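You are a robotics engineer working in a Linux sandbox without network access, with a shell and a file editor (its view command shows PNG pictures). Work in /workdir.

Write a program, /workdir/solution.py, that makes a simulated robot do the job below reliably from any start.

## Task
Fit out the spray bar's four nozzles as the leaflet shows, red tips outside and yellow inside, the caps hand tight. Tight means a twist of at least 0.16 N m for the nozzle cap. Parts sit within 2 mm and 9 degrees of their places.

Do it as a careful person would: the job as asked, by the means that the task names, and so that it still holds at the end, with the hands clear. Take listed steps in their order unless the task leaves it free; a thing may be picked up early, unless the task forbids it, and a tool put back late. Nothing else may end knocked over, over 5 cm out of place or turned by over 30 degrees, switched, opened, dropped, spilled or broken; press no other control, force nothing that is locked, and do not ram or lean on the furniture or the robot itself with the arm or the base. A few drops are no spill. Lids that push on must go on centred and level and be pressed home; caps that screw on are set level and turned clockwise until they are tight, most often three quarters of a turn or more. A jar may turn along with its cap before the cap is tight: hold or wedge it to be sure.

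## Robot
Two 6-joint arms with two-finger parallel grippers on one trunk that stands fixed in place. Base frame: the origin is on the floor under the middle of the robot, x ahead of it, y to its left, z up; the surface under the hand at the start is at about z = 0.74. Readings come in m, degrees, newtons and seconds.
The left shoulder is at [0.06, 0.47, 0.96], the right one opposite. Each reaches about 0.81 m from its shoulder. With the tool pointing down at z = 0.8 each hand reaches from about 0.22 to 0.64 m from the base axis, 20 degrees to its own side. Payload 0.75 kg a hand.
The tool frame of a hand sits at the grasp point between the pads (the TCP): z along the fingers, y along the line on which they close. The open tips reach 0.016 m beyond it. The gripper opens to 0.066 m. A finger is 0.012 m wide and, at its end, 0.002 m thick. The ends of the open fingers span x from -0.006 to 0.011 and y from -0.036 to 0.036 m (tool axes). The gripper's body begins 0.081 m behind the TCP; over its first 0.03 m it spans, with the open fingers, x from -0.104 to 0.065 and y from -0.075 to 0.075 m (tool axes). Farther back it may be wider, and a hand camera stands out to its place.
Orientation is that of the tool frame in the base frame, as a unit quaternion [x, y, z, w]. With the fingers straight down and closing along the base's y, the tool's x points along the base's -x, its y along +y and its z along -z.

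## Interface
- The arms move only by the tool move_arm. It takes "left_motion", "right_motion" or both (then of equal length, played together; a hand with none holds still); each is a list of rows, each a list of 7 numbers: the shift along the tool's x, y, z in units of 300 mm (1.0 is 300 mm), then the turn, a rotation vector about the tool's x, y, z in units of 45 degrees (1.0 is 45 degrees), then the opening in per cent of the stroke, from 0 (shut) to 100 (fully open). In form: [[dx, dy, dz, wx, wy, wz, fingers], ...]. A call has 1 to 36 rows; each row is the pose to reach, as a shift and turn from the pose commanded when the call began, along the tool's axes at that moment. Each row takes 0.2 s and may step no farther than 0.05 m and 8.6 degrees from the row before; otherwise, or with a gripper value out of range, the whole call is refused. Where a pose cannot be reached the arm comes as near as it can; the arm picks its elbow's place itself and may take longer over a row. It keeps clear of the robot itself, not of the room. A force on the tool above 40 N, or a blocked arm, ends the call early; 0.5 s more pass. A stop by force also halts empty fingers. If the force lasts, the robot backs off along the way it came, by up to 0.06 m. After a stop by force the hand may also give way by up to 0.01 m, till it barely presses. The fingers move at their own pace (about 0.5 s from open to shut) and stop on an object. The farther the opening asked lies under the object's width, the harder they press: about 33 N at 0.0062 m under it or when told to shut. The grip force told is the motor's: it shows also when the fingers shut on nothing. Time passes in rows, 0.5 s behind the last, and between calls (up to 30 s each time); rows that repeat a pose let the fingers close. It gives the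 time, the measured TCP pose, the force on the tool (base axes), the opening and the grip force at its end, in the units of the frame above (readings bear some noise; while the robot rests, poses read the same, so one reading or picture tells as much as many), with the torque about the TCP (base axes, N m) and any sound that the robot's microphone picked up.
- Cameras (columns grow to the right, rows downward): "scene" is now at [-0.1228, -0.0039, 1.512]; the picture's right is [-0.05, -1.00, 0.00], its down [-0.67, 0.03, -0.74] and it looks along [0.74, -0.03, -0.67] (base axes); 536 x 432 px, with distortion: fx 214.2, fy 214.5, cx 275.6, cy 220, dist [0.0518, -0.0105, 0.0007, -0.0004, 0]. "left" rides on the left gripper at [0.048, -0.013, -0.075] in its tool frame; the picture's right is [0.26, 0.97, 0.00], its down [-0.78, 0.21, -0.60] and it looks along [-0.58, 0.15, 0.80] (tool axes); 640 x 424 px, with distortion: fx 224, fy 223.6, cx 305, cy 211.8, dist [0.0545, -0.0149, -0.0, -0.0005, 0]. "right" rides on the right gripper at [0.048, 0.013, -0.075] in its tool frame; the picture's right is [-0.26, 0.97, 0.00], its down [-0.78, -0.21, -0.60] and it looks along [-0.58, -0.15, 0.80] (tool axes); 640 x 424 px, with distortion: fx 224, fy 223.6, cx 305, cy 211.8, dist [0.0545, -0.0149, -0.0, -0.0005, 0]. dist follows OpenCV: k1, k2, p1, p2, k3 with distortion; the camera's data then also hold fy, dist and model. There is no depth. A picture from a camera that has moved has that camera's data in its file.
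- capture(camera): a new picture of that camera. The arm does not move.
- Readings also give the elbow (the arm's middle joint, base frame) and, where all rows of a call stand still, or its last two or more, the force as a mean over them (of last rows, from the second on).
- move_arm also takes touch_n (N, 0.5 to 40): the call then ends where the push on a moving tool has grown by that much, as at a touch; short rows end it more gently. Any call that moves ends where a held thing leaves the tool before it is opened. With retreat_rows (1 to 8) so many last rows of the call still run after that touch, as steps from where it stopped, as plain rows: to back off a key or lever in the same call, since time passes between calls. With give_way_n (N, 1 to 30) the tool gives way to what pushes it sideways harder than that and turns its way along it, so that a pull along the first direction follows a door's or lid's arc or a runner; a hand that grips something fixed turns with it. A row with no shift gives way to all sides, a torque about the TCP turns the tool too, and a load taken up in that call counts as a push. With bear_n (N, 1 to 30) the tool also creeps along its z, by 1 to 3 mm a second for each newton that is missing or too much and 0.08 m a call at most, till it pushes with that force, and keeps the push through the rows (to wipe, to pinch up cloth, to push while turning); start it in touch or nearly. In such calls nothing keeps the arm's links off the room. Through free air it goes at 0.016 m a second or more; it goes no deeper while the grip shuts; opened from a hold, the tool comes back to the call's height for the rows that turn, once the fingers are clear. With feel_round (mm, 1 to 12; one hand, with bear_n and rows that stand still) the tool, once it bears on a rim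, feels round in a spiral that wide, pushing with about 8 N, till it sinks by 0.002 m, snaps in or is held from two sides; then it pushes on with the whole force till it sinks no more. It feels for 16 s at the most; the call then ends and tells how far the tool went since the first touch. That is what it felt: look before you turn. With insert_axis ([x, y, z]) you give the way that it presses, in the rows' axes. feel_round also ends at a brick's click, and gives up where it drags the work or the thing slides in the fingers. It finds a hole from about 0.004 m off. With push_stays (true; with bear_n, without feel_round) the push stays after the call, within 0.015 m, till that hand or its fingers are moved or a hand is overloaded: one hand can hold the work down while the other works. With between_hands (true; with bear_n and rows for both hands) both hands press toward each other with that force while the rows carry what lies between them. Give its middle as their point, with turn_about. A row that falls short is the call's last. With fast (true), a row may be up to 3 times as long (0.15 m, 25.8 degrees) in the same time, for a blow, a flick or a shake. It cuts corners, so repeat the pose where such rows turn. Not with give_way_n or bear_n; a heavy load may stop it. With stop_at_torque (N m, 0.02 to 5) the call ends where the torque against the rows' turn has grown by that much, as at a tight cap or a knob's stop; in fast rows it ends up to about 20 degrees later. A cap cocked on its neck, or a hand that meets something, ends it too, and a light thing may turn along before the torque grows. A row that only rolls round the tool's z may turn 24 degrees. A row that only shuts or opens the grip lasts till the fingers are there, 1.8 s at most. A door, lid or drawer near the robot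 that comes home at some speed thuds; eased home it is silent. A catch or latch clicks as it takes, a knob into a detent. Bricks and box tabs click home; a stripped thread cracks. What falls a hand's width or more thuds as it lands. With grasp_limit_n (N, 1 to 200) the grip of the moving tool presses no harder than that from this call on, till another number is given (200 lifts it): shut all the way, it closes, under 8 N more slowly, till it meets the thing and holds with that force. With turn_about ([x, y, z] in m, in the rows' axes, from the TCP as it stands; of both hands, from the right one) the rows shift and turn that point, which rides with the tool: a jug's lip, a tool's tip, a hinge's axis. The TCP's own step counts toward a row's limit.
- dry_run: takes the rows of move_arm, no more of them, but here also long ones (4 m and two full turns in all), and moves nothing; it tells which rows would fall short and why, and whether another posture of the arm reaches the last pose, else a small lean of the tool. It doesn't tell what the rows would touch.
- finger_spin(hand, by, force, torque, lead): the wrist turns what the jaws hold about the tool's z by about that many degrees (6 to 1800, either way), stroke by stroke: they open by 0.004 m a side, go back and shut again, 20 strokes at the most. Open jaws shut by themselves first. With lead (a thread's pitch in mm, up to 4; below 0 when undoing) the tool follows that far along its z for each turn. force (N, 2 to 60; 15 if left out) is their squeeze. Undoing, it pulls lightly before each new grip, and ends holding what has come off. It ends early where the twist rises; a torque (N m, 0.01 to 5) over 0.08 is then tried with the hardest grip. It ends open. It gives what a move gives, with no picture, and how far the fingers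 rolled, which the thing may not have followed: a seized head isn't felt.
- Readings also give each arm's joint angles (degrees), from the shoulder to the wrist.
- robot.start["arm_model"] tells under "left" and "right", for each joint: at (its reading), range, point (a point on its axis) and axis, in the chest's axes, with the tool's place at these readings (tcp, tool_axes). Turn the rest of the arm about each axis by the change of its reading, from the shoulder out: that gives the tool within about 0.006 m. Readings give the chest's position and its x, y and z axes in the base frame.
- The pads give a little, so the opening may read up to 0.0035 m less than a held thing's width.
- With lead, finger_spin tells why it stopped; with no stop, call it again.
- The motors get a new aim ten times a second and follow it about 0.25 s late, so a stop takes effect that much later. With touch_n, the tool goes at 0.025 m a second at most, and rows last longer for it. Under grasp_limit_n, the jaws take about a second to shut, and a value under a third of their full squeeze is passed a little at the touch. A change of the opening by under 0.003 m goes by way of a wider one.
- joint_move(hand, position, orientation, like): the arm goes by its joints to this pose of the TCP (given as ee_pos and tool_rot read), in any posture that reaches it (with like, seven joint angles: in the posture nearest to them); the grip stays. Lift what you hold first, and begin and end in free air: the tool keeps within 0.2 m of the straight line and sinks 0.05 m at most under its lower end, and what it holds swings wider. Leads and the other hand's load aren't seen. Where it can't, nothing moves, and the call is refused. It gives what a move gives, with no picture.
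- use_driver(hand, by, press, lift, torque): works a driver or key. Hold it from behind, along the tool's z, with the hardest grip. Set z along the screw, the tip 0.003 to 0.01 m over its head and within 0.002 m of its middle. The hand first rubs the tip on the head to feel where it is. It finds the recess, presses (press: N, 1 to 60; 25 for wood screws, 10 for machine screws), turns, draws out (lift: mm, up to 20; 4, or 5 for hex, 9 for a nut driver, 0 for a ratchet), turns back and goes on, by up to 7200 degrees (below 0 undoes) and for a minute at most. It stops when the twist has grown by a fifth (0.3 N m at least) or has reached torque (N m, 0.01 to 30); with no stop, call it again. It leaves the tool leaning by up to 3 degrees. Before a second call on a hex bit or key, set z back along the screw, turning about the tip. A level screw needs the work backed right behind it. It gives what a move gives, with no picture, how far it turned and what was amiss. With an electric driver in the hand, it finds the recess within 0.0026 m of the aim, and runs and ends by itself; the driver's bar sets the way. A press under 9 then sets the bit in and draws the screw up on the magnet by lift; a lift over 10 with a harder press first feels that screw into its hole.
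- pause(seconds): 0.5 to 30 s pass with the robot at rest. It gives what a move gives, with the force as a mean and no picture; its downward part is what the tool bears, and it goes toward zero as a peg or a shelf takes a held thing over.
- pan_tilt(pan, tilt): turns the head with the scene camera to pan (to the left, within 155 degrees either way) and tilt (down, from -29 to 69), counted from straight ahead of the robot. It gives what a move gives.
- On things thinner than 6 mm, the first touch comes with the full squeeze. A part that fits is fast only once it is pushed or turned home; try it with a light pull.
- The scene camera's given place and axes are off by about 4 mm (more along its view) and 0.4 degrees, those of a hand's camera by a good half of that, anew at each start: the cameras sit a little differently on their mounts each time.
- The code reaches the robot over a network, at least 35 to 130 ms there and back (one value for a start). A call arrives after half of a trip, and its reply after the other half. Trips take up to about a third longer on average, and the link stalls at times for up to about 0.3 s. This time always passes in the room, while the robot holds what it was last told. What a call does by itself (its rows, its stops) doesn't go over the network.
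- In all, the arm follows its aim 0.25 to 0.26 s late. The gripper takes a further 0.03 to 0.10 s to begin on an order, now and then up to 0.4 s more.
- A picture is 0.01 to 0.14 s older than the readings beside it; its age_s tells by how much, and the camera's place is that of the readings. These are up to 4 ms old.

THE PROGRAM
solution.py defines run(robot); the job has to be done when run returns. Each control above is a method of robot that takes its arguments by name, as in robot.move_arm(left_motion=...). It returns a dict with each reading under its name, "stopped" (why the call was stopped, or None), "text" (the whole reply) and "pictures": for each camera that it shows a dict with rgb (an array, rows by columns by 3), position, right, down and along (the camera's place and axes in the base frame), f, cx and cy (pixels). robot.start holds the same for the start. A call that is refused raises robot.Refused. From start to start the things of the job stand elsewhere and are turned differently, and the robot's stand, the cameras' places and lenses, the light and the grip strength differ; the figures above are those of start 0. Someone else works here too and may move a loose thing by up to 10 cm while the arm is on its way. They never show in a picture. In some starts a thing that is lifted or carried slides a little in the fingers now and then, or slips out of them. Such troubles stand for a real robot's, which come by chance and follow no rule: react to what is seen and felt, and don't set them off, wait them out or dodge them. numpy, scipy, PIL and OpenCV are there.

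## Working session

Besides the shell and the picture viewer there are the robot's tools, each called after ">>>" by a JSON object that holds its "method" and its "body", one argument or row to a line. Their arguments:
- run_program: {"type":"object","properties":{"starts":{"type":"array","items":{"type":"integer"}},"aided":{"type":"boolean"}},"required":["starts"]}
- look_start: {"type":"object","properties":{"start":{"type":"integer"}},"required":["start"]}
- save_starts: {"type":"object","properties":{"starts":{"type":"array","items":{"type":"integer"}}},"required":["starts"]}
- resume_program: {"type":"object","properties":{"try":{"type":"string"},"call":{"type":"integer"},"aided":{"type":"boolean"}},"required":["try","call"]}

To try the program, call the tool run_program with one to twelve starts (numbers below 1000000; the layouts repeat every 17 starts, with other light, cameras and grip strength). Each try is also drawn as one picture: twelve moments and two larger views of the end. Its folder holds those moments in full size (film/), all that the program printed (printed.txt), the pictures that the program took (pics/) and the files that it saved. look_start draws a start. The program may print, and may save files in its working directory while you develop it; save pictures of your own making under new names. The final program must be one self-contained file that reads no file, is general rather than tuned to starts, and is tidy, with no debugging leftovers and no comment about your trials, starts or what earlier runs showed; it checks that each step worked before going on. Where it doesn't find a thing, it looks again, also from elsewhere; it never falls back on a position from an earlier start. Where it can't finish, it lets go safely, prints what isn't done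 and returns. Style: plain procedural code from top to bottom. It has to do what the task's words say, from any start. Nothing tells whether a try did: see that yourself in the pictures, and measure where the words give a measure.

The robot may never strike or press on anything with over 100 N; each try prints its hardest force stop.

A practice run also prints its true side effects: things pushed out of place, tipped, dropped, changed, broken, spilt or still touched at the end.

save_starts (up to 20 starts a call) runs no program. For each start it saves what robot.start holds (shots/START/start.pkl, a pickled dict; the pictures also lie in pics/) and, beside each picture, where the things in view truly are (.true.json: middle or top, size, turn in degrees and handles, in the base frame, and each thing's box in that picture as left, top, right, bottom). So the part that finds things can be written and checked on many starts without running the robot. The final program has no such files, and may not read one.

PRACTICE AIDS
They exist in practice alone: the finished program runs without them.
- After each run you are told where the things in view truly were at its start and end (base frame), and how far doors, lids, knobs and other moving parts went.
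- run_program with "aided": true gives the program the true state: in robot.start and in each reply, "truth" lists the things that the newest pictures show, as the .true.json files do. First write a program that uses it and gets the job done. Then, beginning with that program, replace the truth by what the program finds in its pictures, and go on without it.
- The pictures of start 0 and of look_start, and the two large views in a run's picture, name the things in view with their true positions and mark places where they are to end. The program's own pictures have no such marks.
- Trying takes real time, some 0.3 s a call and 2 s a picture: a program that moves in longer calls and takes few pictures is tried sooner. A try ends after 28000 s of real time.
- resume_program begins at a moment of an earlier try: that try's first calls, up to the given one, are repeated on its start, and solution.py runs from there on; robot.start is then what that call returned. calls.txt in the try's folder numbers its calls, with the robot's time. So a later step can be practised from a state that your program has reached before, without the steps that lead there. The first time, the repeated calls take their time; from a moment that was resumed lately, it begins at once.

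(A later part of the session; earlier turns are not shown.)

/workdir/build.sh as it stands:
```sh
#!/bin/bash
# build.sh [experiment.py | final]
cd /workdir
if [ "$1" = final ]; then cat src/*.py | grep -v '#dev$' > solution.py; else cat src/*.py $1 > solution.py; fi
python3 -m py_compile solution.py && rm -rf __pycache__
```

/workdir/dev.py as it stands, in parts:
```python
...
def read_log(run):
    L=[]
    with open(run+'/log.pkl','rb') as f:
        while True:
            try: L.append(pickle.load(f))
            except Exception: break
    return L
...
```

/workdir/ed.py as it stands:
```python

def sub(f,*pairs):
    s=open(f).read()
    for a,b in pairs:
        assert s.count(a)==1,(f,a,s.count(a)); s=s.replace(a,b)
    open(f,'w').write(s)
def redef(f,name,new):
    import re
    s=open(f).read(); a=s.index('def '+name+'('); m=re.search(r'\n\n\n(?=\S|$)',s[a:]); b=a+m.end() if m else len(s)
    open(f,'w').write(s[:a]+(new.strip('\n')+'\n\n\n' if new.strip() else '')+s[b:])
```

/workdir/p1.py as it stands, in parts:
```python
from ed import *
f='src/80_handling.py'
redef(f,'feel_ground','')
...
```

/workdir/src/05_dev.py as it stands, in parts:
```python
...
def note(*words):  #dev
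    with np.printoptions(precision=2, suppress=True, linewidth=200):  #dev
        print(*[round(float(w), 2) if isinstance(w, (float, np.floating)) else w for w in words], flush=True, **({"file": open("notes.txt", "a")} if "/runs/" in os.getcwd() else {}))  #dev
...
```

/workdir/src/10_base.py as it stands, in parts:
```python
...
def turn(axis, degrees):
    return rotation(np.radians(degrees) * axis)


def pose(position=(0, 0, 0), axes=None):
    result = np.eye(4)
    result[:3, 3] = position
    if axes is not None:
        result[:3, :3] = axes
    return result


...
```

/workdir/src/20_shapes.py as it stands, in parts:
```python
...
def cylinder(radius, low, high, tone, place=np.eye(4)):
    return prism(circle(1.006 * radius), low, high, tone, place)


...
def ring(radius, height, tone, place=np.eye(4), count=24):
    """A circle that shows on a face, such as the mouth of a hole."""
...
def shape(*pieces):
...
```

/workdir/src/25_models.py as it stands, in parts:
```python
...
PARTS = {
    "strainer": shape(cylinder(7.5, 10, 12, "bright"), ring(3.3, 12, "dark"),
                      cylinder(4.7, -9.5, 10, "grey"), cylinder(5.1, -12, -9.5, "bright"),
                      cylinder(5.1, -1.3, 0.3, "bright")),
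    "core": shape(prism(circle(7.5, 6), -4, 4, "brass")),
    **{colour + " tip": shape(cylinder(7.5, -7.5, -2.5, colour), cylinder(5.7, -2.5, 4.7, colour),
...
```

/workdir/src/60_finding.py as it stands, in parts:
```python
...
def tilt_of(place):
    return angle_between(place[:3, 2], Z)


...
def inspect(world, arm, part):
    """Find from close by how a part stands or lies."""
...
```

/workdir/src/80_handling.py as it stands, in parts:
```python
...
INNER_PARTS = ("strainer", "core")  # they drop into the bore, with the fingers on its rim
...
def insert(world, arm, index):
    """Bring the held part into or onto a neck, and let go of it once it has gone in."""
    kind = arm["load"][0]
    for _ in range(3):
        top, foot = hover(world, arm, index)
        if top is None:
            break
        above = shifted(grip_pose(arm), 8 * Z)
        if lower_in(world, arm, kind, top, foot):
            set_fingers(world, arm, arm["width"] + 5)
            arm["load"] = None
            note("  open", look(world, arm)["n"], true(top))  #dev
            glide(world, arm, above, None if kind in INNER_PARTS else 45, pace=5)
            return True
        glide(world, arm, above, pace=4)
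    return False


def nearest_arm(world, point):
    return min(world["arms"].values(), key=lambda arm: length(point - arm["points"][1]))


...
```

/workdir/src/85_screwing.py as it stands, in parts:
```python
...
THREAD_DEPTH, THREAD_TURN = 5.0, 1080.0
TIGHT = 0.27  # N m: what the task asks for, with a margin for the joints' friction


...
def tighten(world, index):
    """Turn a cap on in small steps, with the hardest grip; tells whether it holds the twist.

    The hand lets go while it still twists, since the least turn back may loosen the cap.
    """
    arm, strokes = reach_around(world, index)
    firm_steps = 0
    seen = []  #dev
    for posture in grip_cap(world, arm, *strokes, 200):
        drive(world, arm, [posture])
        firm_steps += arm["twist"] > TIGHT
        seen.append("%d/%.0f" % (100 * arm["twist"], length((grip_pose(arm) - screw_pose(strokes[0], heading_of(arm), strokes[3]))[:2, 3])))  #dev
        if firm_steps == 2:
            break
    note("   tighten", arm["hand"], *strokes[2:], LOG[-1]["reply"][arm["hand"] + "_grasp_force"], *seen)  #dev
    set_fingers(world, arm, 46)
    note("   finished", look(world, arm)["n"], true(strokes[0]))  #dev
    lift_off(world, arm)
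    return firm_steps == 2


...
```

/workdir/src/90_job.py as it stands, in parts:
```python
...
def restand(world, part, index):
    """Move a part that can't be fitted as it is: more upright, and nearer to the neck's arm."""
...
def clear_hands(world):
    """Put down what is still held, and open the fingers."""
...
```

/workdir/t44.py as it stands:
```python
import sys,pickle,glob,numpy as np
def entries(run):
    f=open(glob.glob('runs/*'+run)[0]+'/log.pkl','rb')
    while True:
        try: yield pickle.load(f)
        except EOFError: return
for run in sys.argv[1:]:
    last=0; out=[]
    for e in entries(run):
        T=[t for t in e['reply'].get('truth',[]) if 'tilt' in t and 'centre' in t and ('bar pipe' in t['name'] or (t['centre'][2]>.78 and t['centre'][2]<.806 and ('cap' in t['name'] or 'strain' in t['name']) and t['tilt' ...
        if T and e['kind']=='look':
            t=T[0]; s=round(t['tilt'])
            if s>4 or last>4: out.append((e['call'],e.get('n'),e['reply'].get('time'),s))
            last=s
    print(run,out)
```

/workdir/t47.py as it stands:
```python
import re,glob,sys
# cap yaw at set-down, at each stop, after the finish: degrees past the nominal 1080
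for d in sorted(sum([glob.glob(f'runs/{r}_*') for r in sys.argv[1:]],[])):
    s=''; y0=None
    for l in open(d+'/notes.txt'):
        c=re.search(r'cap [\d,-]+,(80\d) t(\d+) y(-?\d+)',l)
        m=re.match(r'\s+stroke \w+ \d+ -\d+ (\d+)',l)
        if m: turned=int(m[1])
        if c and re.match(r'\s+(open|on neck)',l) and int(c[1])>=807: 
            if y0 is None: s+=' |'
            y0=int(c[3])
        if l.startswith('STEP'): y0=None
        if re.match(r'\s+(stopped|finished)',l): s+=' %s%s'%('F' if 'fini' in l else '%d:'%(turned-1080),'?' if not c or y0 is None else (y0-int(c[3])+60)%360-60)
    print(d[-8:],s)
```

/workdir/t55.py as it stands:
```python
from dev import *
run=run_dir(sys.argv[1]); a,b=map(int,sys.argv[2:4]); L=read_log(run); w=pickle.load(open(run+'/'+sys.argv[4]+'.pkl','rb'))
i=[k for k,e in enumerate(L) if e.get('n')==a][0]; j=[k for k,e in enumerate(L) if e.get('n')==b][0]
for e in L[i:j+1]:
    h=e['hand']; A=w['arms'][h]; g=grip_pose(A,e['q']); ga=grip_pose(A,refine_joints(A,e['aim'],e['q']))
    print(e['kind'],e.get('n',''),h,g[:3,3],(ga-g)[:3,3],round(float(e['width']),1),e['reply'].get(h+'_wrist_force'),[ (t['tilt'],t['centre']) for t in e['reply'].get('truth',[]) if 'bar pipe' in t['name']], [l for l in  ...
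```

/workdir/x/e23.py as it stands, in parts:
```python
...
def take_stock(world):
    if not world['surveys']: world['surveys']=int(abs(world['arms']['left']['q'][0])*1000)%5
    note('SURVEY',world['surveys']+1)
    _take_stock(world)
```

```bash
cd /workdir; for d in runs/041_*; do echo == $d; grep -B3 -E "^HINDRANCE" $d/notes.txt | cut -c1-130; done 2>&1 | grep -v "^--" | head -70; python3 t47.py 041; python3 t44.py $(ls runs | grep ^041_) 2>&1 | cut -c1-200
```

```text
== runs/041_start301
   stroke left 60 -25 837 [] [-0.   -0.37 -3.33] 29.3 0.1 [-4.7, 0.7, 0.6] 22.6
   stroke left 60 -25 956 [] [ 0.01 -0.32 -3.63] 29.3 0.1 [-4.6, 1.2, -0.2] 22.3
   stroke left 60 -25 1075 [] [ 0.77 -1.44 -4.13] 29.3 0.26 [-5.2, 1.5, 1.2] 22.5
HINDRANCE stopped in row 7 (left hand): the torque grew by the amount asked; the commanded pose is now the measured one None
   stroke left 60 -25 838 [] [ 0.03 -0.11 -5.21] 29.3 0.04 [-5.2, 3.3, 0.6] 22.8
   stroke left 60 -25 957 [] [ 0.38  0.24 -5.12] 29.3 0.07 [-5.3, 3.3, -0.3] 22.3
   stroke left 60 -25 1077 [] [ 0.88  0.91 -5.52] 29.3 0.09 [-6.1, 4.0, 0.6] 22.3
HINDRANCE stopped in row 13 (left hand): the torque grew by the amount asked; the commanded pose is now the measured one None
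   stroke right 60 -25 718 [] [-0.12 -0.49 -4.4 ] 29.3 0.08 [-4.9, -7.6, 0.7] 22.5
   stroke right 60 -25 837 [] [ 0.23 -0.1  -4.3 ] 29.3 0.06 [-4.3, -8.1, 0.5] 22.8
   stroke right 60 -25 957 [] [ 0.   -0.01 -3.88] 29.3 0.07 [-6.0, -7.9, 1.3] 22.5
HINDRANCE stopped in row 24 (right hand): the torque grew by the amount asked; the commanded pose is now the measured one None
   stroke right 60 -25 719 [] [ 0.97 -1.22 -3.55] 29.3 0.09 [-4.5, -5.0, 0.6] 23.4
   stroke right 60 -25 839 [] [ 1.93 -2.03 -3.77] 29.3 0.1 [-4.4, -5.0, 0.5] 22.9
   stroke right 60 -25 959 [] [ 1.71 -2.93 -3.82] 29.3 0.07 [-2.8, -4.9, 0.5] 23.0
HINDRANCE stopped in row 23 (right hand): the torque grew by the amount asked; the commanded pose is now the measured one None
== runs/041_start306
   top [526.34 245.31 808.95] foot [-6.74  0.33  4.15] err [ 0.86  0.41 -0.61] 1
  down core 0 [ 0.06 -1.48 -3.51] left 0.9 75 T:cor 532,246,810 t9 y-97
  open 76 T:cor 529,245,800 t0 y-84
HINDRANCE stopped in row 4 (left hand): the held thing left the tool; the commanded pose is now the measured one None
   stroke left 60 -25 838 [] [-0.04 -2.19 -4.5 ] 29.3 0.06 [-5.0, 1.4, 0.1] 22.4
   stroke left 60 -25 958 [] [ 0.11 -1.18 -4.99] 29.3 0.07 [-6.0, 1.7, 1.7] 23.0
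   stroke left 60 -25 1078 [] [ 0.75 -1.21 -5.29] 29.3 0.05 [-6.1, 1.5, 1.8] 22.5
HINDRANCE stopped in row 17 (left hand): the torque grew by the amount asked; the commanded pose is now the measured one None
   stroke left 60 -25 836 [] [ 1.06  2.4  -5.19] 29.8 0.06 [-6.6, 4.0, 0.3] 21.9
   stroke left 60 -25 956 [] [ 1.67  1.91 -5.8 ] 29.5 0.03 [-7.9, 5.6, -0.2] 22.6
   stroke left 60 -25 1074 [] [ 2.42  3.51 -5.  ] 29.5 0.24 [-8.2, 5.4, 2.1] 22.5
HINDRANCE stopped in row 4 (left hand): the torque grew by the amount asked; the commanded pose is now the measured one None
   stroke right 50 -38 799 [] [-0.95 -0.96 -5.75] 29.8 0.14 [-4.1, -6.2, -0.3] 22.9
   stroke right 50 -38 899 [] [ 0.53 -0.23 -4.67] 30.0 0.15 [-6.6, -8.8, 3.2] 22.9
   stroke right 50 -38 999 [] [ 0.53 -0.06 -4.98] 29.3 0.09 [-5.0, -7.0, 2.0] 22.6
HINDRANCE stopped in row 19 (right hand): the torque grew by the amount asked; the commanded pose is now the measured one None
== runs/041_start307
   top [525.18   1.91 809.17] foot [-14.91   0.44  17.01] err [ 0.49 -0.34 -0.58] 2
  down strainer 0 [  0.04  -0.52 -18.59] left 0.95 79 T:str 530,5,802 t1 y-2
  open 80 T:str 530,5,784 t0 y-2
HINDRANCE stopped in row 4 (left hand): the held thing left the tool; the commanded pose is now the measured one None
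   top [525.29 -87.65 808.54] foot [-16.41  -0.33  16.32] err [-0.54  0.33 -0.22] 4
  down strainer 0 [  0.36  -0.4  -17.19] left 2.57 117 T:str 532,-84,804 t4 y-31
  open 118 T:str 530,-85,784 t0 y-29
HINDRANCE stopped in row 4 (right hand): the held thing left the tool; the commanded pose is now the measured one None
   top [ 524.41 -178.85  808.91] foot [-15.95  -0.2   16.98] err [0.74 0.19 0.04] 3
  down strainer 0 [  0.18   0.64 -18.56] left 1.51 155 T:str 531,-175,802 t1 y-95
  open 156 T:str 530,-176,784 t0 y-93
HINDRANCE stopped in row 4 (right hand): the held thing left the tool; the commanded pose is now the measured one None
  down core 0 [ 2.14  1.37 -0.65] left 4.79 218 T:str 531,-175,784 t1 y-93;cor 532,-174,813 t6 y85
  down core 1.0 [ 1.87 -0.07 -3.7 ] left 1.74 219 T:str 531,-175,784 t1 y-93;cor 532,-175,809 t4 y85
  open 220 T:str 530,-175,784 t0 y-94;cor 529,-175,800 t0 y89
HINDRANCE stopped in row 4 (right hand): the held thing left the tool; the commanded pose is now the measured one None
   stroke left 60 -25 838 [] [ 0.88  0.91 -3.48] 29.3 0.09 [-7.0, 3.7, 1.1] 26.1
   stroke left 60 -25 958 [] [ 1.16  0.84 -4.69] 29.3 0.07 [-6.9, 4.4, 0.8] 25.6
   stroke left 60 -25 1077 [] [ 1.13  1.01 -4.68] 29.3 0.1 [-8.2, 5.0, 0.9] 26.0
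HINDRANCE stopped in row 3 (left hand): the torque grew by the amount asked; the commanded pose is now the measured one None
   stroke left 45 -38 807 [] [ 1.12  1.32 -5.21] 29.6 0.1 [-6.1, 4.9, 1.8] 26.0
   stroke left 45 -38 897 [] [ 1.61  0.38 -4.18] 29.6 0.12 [-8.8, 6.7, 3.4] 26.0
   stroke left 45 -38 986 [] [ 1.18  0.89 -5.34] 29.6 0.1 [-7.4, 5.8, 2.5] 26.0
HINDRANCE stopped in row 18 (left hand): the torque grew by the amount asked; the commanded pose is now the measured one None
   stroke right 60 -25 837 [] [-0.38  0.52 -5.15] 29.3 0.04 [-5.2, -6.2, 0.8] 26.2
   stroke right 60 -25 957 [] [-0.82  0.72 -5.92] 29.3 0.05 [-4.8, -5.8, 0.0] 26.9
   stroke right 60 -25 1077 [] [-1.02  0.3  -5.79] 29.3 0.11 [-5.2, -6.1, 0.1] 26.0
HINDRANCE stopped in row 3 (right hand): the torque grew by the amount asked; the commanded pose is now the measured one None
== runs/041_start308
   top [ 581.9  -122.83  808.64] foot [-8.51 -0.12  4.44] err [ 0.52  0.73 -0.63] 1
  down core 0 [ 0.1  -1.05 -4.17] left 1.21 103 T:cor 581,-124,808 t8 y124
  open 104 T:cor 581,-125,800 t0 y121
HINDRANCE stopped in row 4 (right hand): the held thing left the tool; the commanded pose is now the measured one None
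   stroke left 60 -25 717 [] [ 0.01  0.92 -3.88] 29.4 0.06 [-8.0, 3.3, 0.3] 23.7
   stroke left 60 -25 836 [] [ 0.53  1.25 -5.09] 29.4 0.07 [-8.7, 3.3, 0.1] 23.8
start301  | 18:12 F12 | 56:58 F59 | -4:-8 F-1 | -10:-5 F0
start306  | -2:-10 F-2 | 71:62 F63 | 7:0 F0 | 10:-1 F-1
start307  | 6:0 F0 | -10:-6 F-1 | 6:14 F15 | -2:-10 F7
start308  | -7:-1 F0 | -7:-1 F1 | 3:0 F0 | -6:-9 F5
start309  | 4:1 F1 | 20:21 F21 | 38:33 F33 | -3:0 F0
start310  | -7:-4 F86 | 4:-4 F24 | 10:14 F14 | 0:-4 F42
start311  | 7:10 F10 | 25:13 F13 | 39:32 F34 | -12:-6 F79
start312  | -13:-5 F0 | 2:0 F0 | 1:-6 F24 | -6:-8 F0
start314  | 10:15 F15 | 15:0 F0 | 22:16 F24 | 7:-4 F34
start316  | 20:0 F0 | 35:28 F39 | 13:15 F22 | 21:7 F7
start321  | -8:0 F0 | 17:15 F15 | 6:10 F10 | 8:1 F1
start322  | -5:-7 F-7 | 43:55 F55 | 9:9 F15 | -3:-8 F0
041_start301 []
041_start306 [(141, 52, None, 6), (143, 53, None, 0), (465, 164, None, 5), (468, 165, None, 2)]
041_start307 [(600, 221, None, 7), (602, 222, None, 7), (604, 223, None, 7), (606, 224, None, 7), (608, 225, None, 7), (610, 226, None, 7), (612, 227, None, 7), (614, 228, None, 7), (617, 229, None, 7
041_start308 []
041_start309 []
041_start310 []
041_start311 []
041_start312 [(810, 223, None, 5), (812, 224, None, 7), (814, 225, None, 5), (817, 226, None, 0)]
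041_start314 []
041_start316 []
041_start321 []
041_start322 []
```

```bash
cd /workdir && for s in 306 322; do echo == $s; grep -B9 -E "^TROUBLE the fingers" runs/041_start$s/notes.txt | cut -c1-170; done; grep -h -A6 "^SURVEY" runs/041_*/notes.txt | grep -E "SURVEY|^parts" | paste - - | awk '{n=0; for(i=4;i<=NF;i+=3) if($(i+1)>0.55) n++; printf "%s:%d ", $2%5, n}'
```

```text
== 306
  neck 125 [-0.22  0.22  0.23  0.06 -0.12  0.01] bar [75.39  0.58] 144 0.43
  press [ 3.35 -2.13  4.15] [-4.0, 3.7, 9.1] -103.16 126 T:
  on neck 127 core 0.62 [ 0.   -0.15  2.81] other 0.64 [-1.49 -0.02  7.77] 3.87 T:cor 530,156,806 t178 y-130
  tilt 127 [89.35 42.23 23.25] [(2, 0.787), (2, 0.787)]
  indirect -25.43
  refit 129 0.64 [1.09 0.61 0.1 ]
  refit 130 0.64 [-0.4   0.13  0.03]
  pick left core [270  30   0] err [ 0.43 -0.89 -0.92] 2 T:str 530,157,791 t2 y-57;cor 530,156,806 t178 y-130
  closed 21.4
TROUBLE the fingers missed a core
--
  neck 171 [-0.03  0.2   0.4   0.14 -0.07 -0.02] bar [75.22  1.27] 143 0.5
  press [ 3.15 -1.63  2.74] [-5.2, 4.6, 9.8] -49.67 172 T:
  on neck 173 core 0.65 [ 0.31 -0.61  3.95] other 0.72 [-0.42 -1.14  7.85] 5.8 T:cor 530,155,806 t178 y-129
  tilt 173 [88.96 38.33 24.66] [(2, 0.787), (2, 0.787)]
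  indirect -22.74
  refit 175 0.73 [ 0.52 -0.39  0.07]
  refit 176 0.83 [-0.19  0.23  0.04]
  pick left core [ 0 30  0] err [-0.34 -0.81 -0.84] 3 T:str 531,156,791 t2 y-57;cor 530,155,806 t178 y-129
  closed 21.4
TROUBLE the fingers missed a core
== 322
  on neck 52 strainer 0.38 [0.6  1.17 2.32] other 0.82 [ 1.39  1.24 18.2 ] 4.94 T:str 581,-84,801 t8 y41
  tilt 52 [45.25 23.11 15.96] [(0, 0.781), (0, 0.781)]
  indirect -30.45
  refit 54 0.86 [ 0.36 -0.03  0.04]
  refit 55 0.85 [-0.07 -0.22  0.1 ]
  pick right strainer [60 30  0] err [1.69 1.4  2.57] 5 T:str 581,-84,801 t8 y41
  refit 56 0.84 [0.04 0.05 0.11]
  pick right strainer [60 30  0] err [0.39 0.9  0.1 ] 1 T:str 581,-84,801 t8 y41
  closed 0.0
TROUBLE the fingers missed a strainer
0:0 0:0 0:17 0:14 2:17 3:0 0:0 1:0 3:0 0:17 4:0 1:0 2:0 1:0 4:0 4:0 0:20 2:0 
```

```bash
cd /workdir && awk '/STEP 1 /{p=1} /STEP 6 /{p=0} p' runs/041_start306/notes.txt | grep -v -E "refit|in hand|^fingers|^calib|^ -|^  -|^   top|^board|direct" | cut -c1-165; python3 t55.py 041_start307 217 221 s7
```

```text
STEP 1 strainer 1 call 95 time 184.4
  pick left strainer [150  32   0] err [-0.39  1.03 -0.9 ] 2 T:str 285,319,752 t0 y78
  closed 13.9
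  neck 41 [ 0.02  0.53  0.63 -0.03 -0.1  -0.01] bar [74.97  0.62] 77 0.59
  neck 42 [ 0.09  0.58  0.7  -0.   -0.13  0.05] bar [75.03  0.59] 95 0.59
  down strainer 0 [ -0.51  -0.1  -19.41] left 1.5 43 T:str 530,156,801 t1 y-72
  open 44 T:str 531,156,784 t0 y-60
  on neck 45 strainer 0.76 [ 0.16 -0.08 -0.44] other 0.37 [-1.03 -0.84 18.55] 16.75 T:str 531,156,784 t0 y-60
  tilt 45 [116.24  40.25  16.39] [(0, 0.781), (0, 0.781)]
STEP 2 strainer 2 call 119 time 222.6
  pick left strainer [165  32   0] err [-0.83  0.46 -0.12] 2 T:str 329,267,766 t0 y-161
  closed 14.2
  neck 49 [ 0.72  0.62  0.24 -0.14  0.06  0.09] bar [75.07  0.4 ] 96 0.36
  neck 50 [ 1.12  0.61  0.61 -0.11  0.05  0.13] bar [74.96  0.32] 90 0.46
  down strainer 0 [  2.38   0.51 -16.15] left 3.57 51 T:str 531,63,804 t3 y-32
  down strainer 1.0 [  1.62   1.15 -18.46] left 1.26 52 T:str 531,65,802 t6 y-32
  open 53 T:str 530,66,784 t0 y-24
  on neck 54 strainer 0.79 [ 0.05  0.05 -0.94] other 0.38 [ 1.2  -1.09 15.43] 66.35 T:str 530,66,784 t0 y-24
  tilt 54 [105.41  21.36  25.11] [(0, 0.781), (0, 0.781)]
STEP 3 strainer 3 call 148 time 265.9
  pick left strainer [ 0 32  0] err [-0.55 -0.45  0.4 ] 2 T:str 420,110,766 t0 y74
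  closed 13.9
  neck 58 [ 0.68  0.9   1.21 -0.07  0.02  0.09] bar [74.99  0.34] 28 0.09
  neck 59 [ 0.61  0.62  1.   -0.06 -0.01  0.13] bar [74.92  0.4 ] 27 0.1
  down strainer 0 [  0.    -0.16 -18.02] left 1.62 60 T:str 530,-25,802 t2 y13
  open 61 T:str 530,-25,784 t0 y1
  on neck 62 strainer 0.75 [ 0.07  0.1  -1.04] other 0.42 [-0.9   3.3  11.14] 73.51 T:str 530,-25,784 t0 y1
  tilt 62 [48.79 18.81 15.19] [(0, 0.781), (0, 0.781)]
STEP 4 core 0 call 181 time 331.8
  inspect core [64, 65, 66, 67] 0.7 [486.33 433.88 747.91] tilt 86.64 86.69 T:cor 490,435,747 t90 y-2
  pick left core [267.  33.  -3.] err [ 0.35 -0.44  0.63] 3 T:cor 490,435,747 t90 y-2
  closed 13.9
  set down [369.76 109.83 758.  ] tilt 12.8 gap 0.17 [-0.34 -0.36 -0.37]
  pick left core [285  32   0] err [ 0.32 -0.77  0.06] 3 T:cor 494,381,758 t0 y179
  closed 13.4
  neck 73 [ 0.08  0.33  0.67 -0.07 -0.02  0.08] bar [75.16  0.93] 20 0.49
  neck 74 [ 0.    0.23  0.05 -0.04 -0.04  0.05] bar [75.23  1.08] 26 0.64
  down core 0 [ 0.06 -1.48 -3.51] left 0.9 75 T:cor 532,246,810 t9 y-97
  open 76 T:cor 529,245,800 t0 y-84
HINDRANCE stopped in row 4 (left hand): the held thing left the tool; the commanded pose is now the measured one None
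TROUBLE the robot reports: stopped in row 4 (left hand): the held thing left the tool; the commanded pose is now the measured one
SURVEY 5
reset left [ 0.2  -0.49  1.6 ]
reset right [-0.1 -0.   0.1]
parts red 0.85 t0 red 0.85 t0 blu 0.83 t0 blu 0.78 t0 yel 0.87 t0 yel 0.77 t0 cor 0.77 t0 cor 0.81 t0 cor 0.76 t0 cap 0.46 t92 cap 0.74 t0 cap 0.73 t0 cap 0.76 t0 ca
call 303
  on neck 107 core 0.72 [ 0.26 -0.04  1.31] other 0.64 [ 0.87 -0.01  9.47] 6.3 T:cor 530,245,800 t0 y-84
  tilt 107 [96.37 32.24 20.77] [(0, 0.781), (0, 0.781)]
STEP 5 core 1 call 307 time 646.8
  pick left core [180  24   0] err [-0.68  0.57 -0.98] 2 T:cor 289,234,744 t180 y106
  closed 13.4
  neck 111 [ 0.48  0.15  0.03  0.05 -0.05  0.03] bar [74.7  -0.47] 100 0.38
  neck 112 [ 0.51  0.23  0.09  0.02 -0.01  0.09] bar [74.56 -0.68] 85 0.43
  down core 0 [-0.06  0.9  -4.87] left 1.12 113 T:cor 531,154,808 t171 y-134
  open 114 T:cor 531,154,800 t180 y-137
  on neck 115 core 0.64 [0.42 0.54 3.59] other 0.69 [-0.6   1.47  8.21] 13.48 T:cor 530,156,807 t178 y-130
  tilt 115 [88.03 31.08 27.74] [(2, 0.787), (2, 0.787)]
  neck 117 [ 0.42 -0.3   0.78  0.04 -0.1   0.03] bar [74.93 -0.46] 145 0.41
  press [ 2.37 -2.06  2.49] [-5.1, 3.9, 9.2] -48.87 118 T:
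  on neck 119 core 0.58 [0.41 0.17 3.29] other 0.67 [ 0.24  0.74 10.27] 51.37 T:cor 530,156,806 t178 y-130
  tilt 119 [99.55 34.38 25.69] [(2, 0.787), (2, 0.787)]
  neck 121 [-0.03 -0.13  0.17  0.08 -0.1   0.09] bar [75.16 -0.36] 139 0.47
  press [ 2.51 -1.14  2.04] [-5.9, 4.9, 8.6] -32.11 122 T:
  on neck 123 core 0.65 [0.31 0.17 3.74] other 0.68 [-0.74  1.01  8.75] 9.24 T:cor 530,156,806 t178 y-130
  tilt 123 [95.85 36.43 27.67] [(2, 0.787), (2, 0.787)]
  neck 125 [-0.22  0.22  0.23  0.06 -0.12  0.01] bar [75.39  0.58] 144 0.43
  press [ 3.35 -2.13  4.15] [-4.0, 3.7, 9.1] -103.16 126 T:
  on neck 127 core 0.62 [ 0.   -0.15  2.81] other 0.64 [-1.49 -0.02  7.77] 3.87 T:cor 530,156,806 t178 y-130
  tilt 127 [89.35 42.23 23.25] [(2, 0.787), (2, 0.787)]
  pick left core [270  30   0] err [ 0.43 -0.89 -0.92] 2 T:str 530,157,791 t2 y-57;cor 530,156,806 t178 y-130
  closed 21.4
TROUBLE the fingers missed a core
SURVEY 6
parts red 0.85 t0 red 0.86 t0 blu 0.84 t0 blu 0.83 t0 blu 0.39 t180 yel 0.84 t0 yel 0.78 t0 cor 0.80 t0 cor 0.81 t0 cap 0.69 t0 cap 0.77 t0 cap 0.77 t0 cap 0.75 t0 c
call 452
  on neck 161 core 0.62 [0.59 0.05 4.41] other 0.71 [0.22 0.44 8.15] 7.55 T:cor 530,156,806 t178 y-129
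  tilt 161 [89.3  34.28 32.15] [(2, 0.787), (2, 0.787)]
  neck 163 [-0.34  0.21  0.07  0.04 -0.08 -0.05] bar [74.93  0.15] 141 0.43
  press [ 3.93 -2.16  3.43] [-2.0, 2.5, 7.5] -137.08 164 T:
  on neck 165 core 0.62 [ 0.27 -0.06  3.89] other 0.68 [-0.68  0.03  8.05] 6.72 T:cor 530,156,806 t178 y-129
  tilt 165 [79.03 34.58 26.21] [(2, 0.787), (2, 0.787)]
  neck 167 [ 0.19 -0.09  0.35  0.01 -0.08 -0.08] bar [75.09  1.05] 137 0.48
  press [ 2.73 -1.35  2.59] [-6.1, 4.5, 8.4] -51.69 168 T:
  on neck 169 core 0.6 [ 0.48 -0.57  3.86] other 0.66 [-0.26 -1.12  8.05] 5.92 T:cor 530,155,806 t178 y-129
  tilt 169 [83.58 37.88 26.32] [(2, 0.787), (2, 0.787)]
  neck 171 [-0.03  0.2   0.4   0.14 -0.07 -0.02] bar [75.22  1.27] 143 0.5
  press [ 3.15 -1.63  2.74] [-5.2, 4.6, 9.8] -49.67 172 T:
  on neck 173 core 0.65 [ 0.31 -0.61  3.95] other 0.72 [-0.42 -1.14  7.85] 5.8 T:cor 530,155,806 t178 y-129
  tilt 173 [88.96 38.33 24.66] [(2, 0.787), (2, 0.787)]
  pick left core [ 0 30  0] err [-0.34 -0.81 -0.84] 3 T:str 531,156,791 t2 y-57;cor 530,155,806 t178 y-129
  closed 21.4
TROUBLE the fingers missed a core
SURVEY 7
parts red 0.82 t0 red 0.85 t0 blu 0.82 t0 blu 0.81 t0 yel 0.86 t0 yel 0.80 t0 cor 0.81 t0 cor 0.78 t0 cap 0.52 t92 cap 0.72 t0 cap 0.78 t0 cap 0.76 t0 cap 0.76 t0 ca
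call 572
  on neck 205 core 0.73 [ 0.33 -0.21  2.49] other 0.64 [0.47 1.19 8.3 ] 9.88 T:cor 530,156,807 t178 y-128
  tilt 205 [76.35 24.29 31.32] [(2, 0.787), (2, 0.787)]
look 217 right [ 530.4  -179.79  825.02] [3.43 2.21 6.95] 13.7 None [(0, [0.545, -0.04, 0.781])] []
move  right [ 530.26 -179.04  821.87] [2.91 3.48 6.32] 13.7 [-1.1, -1.6, 1.5] [(0, [0.545, -0.04, 0.781])] []
move  right [ 530.83 -177.7   821.79] [2.24 2.   5.09] 13.7 [1.0, 0.8, 1.7] [(0, [0.545, -0.04, 0.781])] []
move  right [ 530.55 -178.98  820.15] [2.24 1.78 5.92] 13.7 [-2.2, -1.8, 1.6] [(0, [0.545, -0.04, 0.781])] []
move  right [ 532.39 -177.52  815.72] [2.14 1.36 0.26] 13.7 [-3.0, -3.0, 8.6] [(1, [0.546, -0.04, 0.781])] []
look 218 right [ 532.39 -177.52  815.72] [2.14 1.36 0.26] 13.7 None [(1, [0.546, -0.04, 0.781])] []
move  right [ 532.04 -178.92  812.65] [1.11 3.13 2.04] 13.7 [-1.6, -1.7, 9.0] [(1, [0.546, -0.04, 0.781])] []
look 219 right [ 532.04 -178.92  812.65] [1.11 3.13 2.04] 13.7 None [(1, [0.546, -0.04, 0.781])] []
move  right [ 531.33 -178.49  810.28] [1.82 2.71 4.41] 21.3 [-1.4, -0.6, 4.1] [(0, [0.545, -0.04, 0.781])] []
look 220 right [ 531.33 -178.49  810.28] [1.82 2.71 4.41] 21.3 None [(0, [0.545, -0.04, 0.781])] []
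move  right [ 531.35 -178.03  825.01] [ 5.88  5.11 28.01] 22.0 [-0.7, -0.8, 1.9] [(7, [0.542, -0.04, 0.785])] []
move  right [ 530.54 -179.22  855.2 ] [ 6.4   6.05 31.88] 19.0 [1.0, 0.5, -3.7] [(7, [0.542, -0.04, 0.785])] []
joint  right [ 530.54 -179.11  855.59] [ 5.84  4.94 24.6 ] 19.0 [0.7, 1.2, -4.1] [(7, [0.542, -0.04, 0.785])] []
move  right [ 330.54 -479.44  961.16] [-0.95 -0.44  5.17] 19.0 [5.2, -0.1, 0.0] [] []
move  right [ 330.31 -479.35  961.08] [ 0.16 -0.6   5.19] 19.0 [4.8, -0.3, 0.7] [] []
joint  left [328.71 479.52 961.83] [2.28 0.58 6.12] 49.8 [3.6, -0.8, 0.8] [] []
move  left [362.48 -21.16 891.05] [ 2.92 -5.27  9.68] 65.7 [-2.3, 5.7, 1.3] [(7, [0.542, -0.04, 0.785])] []
move  left [ 272.25 -110.    865.14] [ 3.2  -5.24 11.65] 65.7 [-1.9, 7.5, 0.2] [] []
look 221 left [ 272.25 -110.    865.14] [ 3.2  -5.24 11.65] 65.7 None [] []
```

```bash
cd /workdir && grep -B4 "on neck 52 " runs/041_start322/notes.txt | cut -c1-150; python3 t55.py 041_start322 50 52 s2 | cut -c1-110; grep -h "tighten" runs/041_*/notes.txt | awk '{printf "%s %s %s %s %s | ", $2,$3,$5,$(NF-1),$NF} END{print ""}'; grep -m1 -B8 -A3 tighten runs/041_start322/notes.txt | cut -c1-170; grep -B3 -A6 " 224 " runs/041_start312/notes.txt | cut -c1-170
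cat > t57.py <<'E'
from dev import *
import re
W=[]
for run in sorted(glob.glob('runs/0[34]*_start*')):
    if int(run[5:8]) not in map(int,sys.argv[1:]): continue
    L=read_log(run); idx={e.get('n'):k for k,e in enumerate(L)}; step=0
    for l in open(run+'/notes.txt'):
        if l.startswith('STEP'): step=int(l.split()[1])
        m=re.match(r'  open (\d+)',l)
        if m and step<8:
            k=idx[int(m[1])]; h=L[k]['hand']; T=[(t['tilt'],t['centre'][2]) for e in L[k+1:k+4] for t in e['reply'].get('truth',[]) if 'bar pipe' in t['name']]
            W.append((step//4,L[k]['width']-L[k-2]['width'],L[k]['width'],L[k-1]['reply'][h+'_wrist_force'][2],max([t[0] for t in T]+[0])))
W=np.array(W)
for c in (0,1):
    w=W[W[:,0]==c]; print(c,len(w),'dw',np.percentile(w[:,1],[0,5,50,95,100]),'w',np.percentile(w[:,2],[0,5,50,90,95,100]),'fz',np.percentile(w[:,3],[0,50,95,100]),'tipped',w[w[:,4]>1])
E
python3 t57.py 34 38 39 40 41
```

```text
   top [579.21 -89.15 808.73] foot [-15.62  -0.09  16.53] err [-0.15  0.73  0.37] 1
  down strainer 0 [  1.3   -0.61 -16.35] left 3.17 49 T:str 582,-84,804 t1 y43
  down strainer 1.0 [  2.24  -0.33 -17.84] left 1.67 50 T:str 581,-84,803 t8 y41
  open 51 T:str 581,-84,801 t8 y41
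  on neck 52 strainer 0.38 [0.6  1.17 2.32] other 0.82 [ 1.39  1.24 18.2 ] 4.94 T:str 581,-84,801 t8 y41
look 50 right [584.19 -84.13 813.12] [1.51 1.07 7.47] 13.9 None [(0, [0.595, -0.04, 0.781])] []
move  right [583.86 -84.14 812.8 ] [1.84 1.08 7.79] 19.0 [-3.2, -1.6, 1.1] [(0, [0.595, -0.04, 0.781])] []
look 51 right [583.86 -84.14 812.8 ] [1.84 1.08 7.79] 19.0 None [(0, [0.595, -0.04, 0.781])] []
move  right [581.57 -86.99 842.87] [ 6.45  4.08 32.25] 19.0 [0.6, 1.1, -4.3] [(0, [0.595, -0.04, 0.781])] []
move  right [578.66 -90.31 848.79] [ 4.67  2.63 26.63] 49.9 [8.9, 5.8, -1.2] [(0, [0.595, -0.04, 0.781])] []
look 52 right [578.66 -90.31 848.79] [ 4.67  2.63 26.63] 49.9 None [(0, [0.595, -0.04, 0.781])] []
left 60 32.6 36/1 31/1 | left 60 32.9 57/1 48/0 | right 60 33.2 36/2 57/2 | right 60 33.0 43/1 39/1 | left 60 33.1 28/2 31/1 | left 60 33.3 32/1 30/1 | left 60 33.2 22/1 49/1 | right 50 32.4 82/2 57/2 | left 60 26.0 39/2 47/2 | left 45 26.1 42/1 37/1 | right 60 25.7 50/0 44/1 | right 60 25.6 8/0 47/0 | left 60 24.1 34/1 28/0 | left 40 24.1 41/0 35/0 | right 30 24.0 16/1 39/1 | right 60 24.3 49/1 36/0 | left 60 21.9 46/1 40/0 | left 45 21.2 35/1 43/1 | right 35 22.0 18/3 28/3 | right 60 21.9 41/1 37/1 | left 60 31.1 39/1 43/2 | left 60 31.0 6/0 45/1 | left 45 31.0 33/2 52/2 | right 60 30.8 55/1 39/1 | left 60 32.8 37/2 62/1 | left 40 32.8 28/2 51/2 | right 35 33.2 36/2 56/1 | right 60 32.5 25/1 30/1 | left 60 32.6 30/1 43/1 | left 45 32.6 43/1 35/1 | right 60 32.7 61/1 50/0 | right 60 32.9 36/1 51/1 | left 60 30.1 56/1 69/1 | left 45 30.2 34/1 31/1 | right 60 29.9 34/2 40/1 | right 60 29.3 47/1 53/1 | left 60 32.6 60/0 46/1 | left 60 32.6 37/1 30/1 | left 45 33.3 35/2 44/2 | right 60 32.9 53/1 45/1 | left 60 33.0 48/1 46/0 | left 45 33.3 46/0 40/1 | right 60 33.1 28/1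 30/1 | right 60 33.4 50/1 65/1 | left 50 22.2 16/1 33/1 | left 20 21.9 38/0 28/1 | right 50 22.2 33/1 34/1 | right 60 22.1 31/1 32/1 | 
   stroke left 50 -38 996 [] [ 0.1   0.39 -4.53] 29.8 0.1 [-6.5, 3.5, 1.6] 22.2
HINDRANCE stopped in row 17 (left hand): the torque grew by the amount asked; the commanded pose is now the measured one None
   stroke left 50 -38 1075 [] [ 0.83 -0.02 -4.87] 29.3 -0.38 [1.3, 1.0, 4.8] 22.0
   stopped 238 T:red 581,95,811 t0 y-164;cap 580,95,803 t0 y-141
reset left [0.09 0.02 0.38]
  on neck 239 cap 0.6 [ 0.29 -0.32 -4.1 ] other 0.63 [ 0.48 -0.53 -2.96] 1.84 T:red 581,95,811 t0 y-164;cap 580,95,803 t0 y-141
  tilt 239 [214.45  33.78  27.09] [(0, 0.781), (0, 0.781)]
  neck 241 [-0.2  -0.02  0.15 -0.   -0.04  0.06] bar [74.55  0.28] 67 0.41
   tighten left 50 -38 22.2 36/1 22/0 16/1 33/1
   finished 242 T:red 580,95,811 t0 y-165;cap 580,95,803 t0 y-141
  on neck 243 cap 0.66 [ 0.4  -0.22 -4.2 ] other 0.67 [ 0.81 -0.38 -3.44] 1.23 T:red 580,95,811 t0 y-165;cap 580,95,803 t0 y-141
  tilt 243 [225.61  39.24  29.56] [(0, 0.781), (0, 0.781)]
  neck 222 [-0.06  0.    0.28  0.03 -0.03  0.01] bar [74.67  0.29] 105 0.41
   top [530.58 -84.23 808.7 ] foot [-9.47 -0.09  7.28] err [ 0.83  0.51 -0.34] 2
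  down cap 0 [ 5.25 -0.31  0.5 ] left 10.5 223 T:yel 535,-86,812 t5 y123;cap 532,-85,820 t8 y-72
  down cap 1.0 [ 6.53  0.37 -0.54] left 9.46 224 T:yel 536,-86,813 t7 y123;cap 533,-85,819 t5 y-72
  down cap 1.8 [ 4.83  1.38 -1.4 ] left 8.6 225 T:yel 534,-86,812 t5 y123;cap 532,-84,819 t4 y-71
  in hand 226 0.69 [-0.41 -0.42 -0.99] turn -2.6 T:yel 530,-85,811 t0 y120;cap 528,-87,839 t4 y-72
  neck 226 [-0.05  0.03 -0.47 -0.07 -0.04 -0.04] bar [74.66  0.12] 96 0.35
   top [530.24 -84.34 809.48] foot [-10.49  -0.27   6.58] err [1.05 1.01 0.76] 2
  in hand 227 0.73 [-0.37 -0.32 -1.12] turn -1.9 T:yel 530,-85,811 t0 y120;cap 527,-87,829 t5 y-72
  neck 227 [ 0.01  0.07 -0.21 -0.04 -0.02  0.06] bar [74.61 -0.03] 112 0.41
0 193 dw [3.  4.8 5.  6.9 7.3] w [17.1  18.7  19.   19.96 20.8  21.4 ] fz [-1.2   2.4   5.54  7.  ] tipped []
1 193 dw [ 2.7   4.66  5.1   7.94 10.4 ] w [16.2  18.2  18.6  21.18 21.4  24.1 ] fz [-1.4   1.8   5.88  9.  ] tipped [[ 1.   4.9 18.4  1.1  7. ]
 [ 1.   4.9 18.3  1.5  7. ]
 [ 1.   4.9 18.3  3.3  7. ]
 [ 1.   8.  21.4  3.   5. ]
 [ 1.   7.6 21.3  4.1  7. ]
 [ 1.   7.8 21.4  5.4  4. ]]
```

```bash
cd /workdir && python3 - <<'E'
from ed import *
sub('src/80_handling.py',('''None if kind in INNER_PARTS else 45''','''23 if kind in INNER_PARTS else 45'''),
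('''    """Bring the held part into or onto a neck, and let go of it once it has gone in."""
''','''    """Bring the held part into or onto a neck, and let go of it once it has gone in.

    Fingers that rest on the rim open just wider than the neck, so as not to lift or drag it.
    """
'''))
sub('src/85_screwing.py',
('''TIGHT = 0.27  # N m: what the task asks for, with a margin for the joints' friction
''','''FREE_TWIST = 0.12  # N m: the joints' friction shows as about this much
TIGHT = 0.16 + FREE_TWIST
'''),
('''    firm_steps = 0
''','''    firmness = 0
'''),
('''        firm_steps += arm["twist"] > TIGHT
''','''        if arm["twist"] < FREE_TWIST:
            firmness = 0
        firmness += (arm["twist"] > TIGHT) + (arm["twist"] > TIGHT + 0.1)
'''),
('''        if firm_steps == 2:
''','''        if firmness > 2:
'''),
('return firm_steps == 2','return firmness >= 2'))
E
cat > x/e24.py <<'E'
EXTRA={"until":8}
E
./build.sh x/e24.py
```

```text
(no output)
```

```bash
cd /workdir && cat > x/e24.py <<'E'
EXTRA={"until":8}
_work=work
def work(world):
    if int(os.getcwd().split('start')[-1])>=323:
        take_stock(world); real=PARTS['strainer']; F=pose(axes=turn(X,180))
        PARTS['strainer']=shape(cylinder(7.5,10,12,"bright",F),ring(3.3,12,"dark",F),cylinder(4.7,-9.5,10,"grey",F),cylinder(5.1,-12,-9.5,"bright",F),cylinder(5.1,-1.3,.3,"bright",F))
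        S=[p for p in world['parts'] if p['kind']=='strainer' and p['score']>.55]
        for p in S: p['place']=p['place']@F
        for p in S[:2]:
            try:
                for k in range(4):
                    restand(world,p,0); p=world['parts'][-1]; inspect(world,nearest_arm(world,p['place'][:3,3]),p)
                    if tilt_of(p['place'])<20: break
            except RuntimeError as e: note('FLIP',e); clear_hands(world)
        PARTS['strainer']=real
    _work(world)
E
./build.sh x/e24.py
```

```text
(no output)
```

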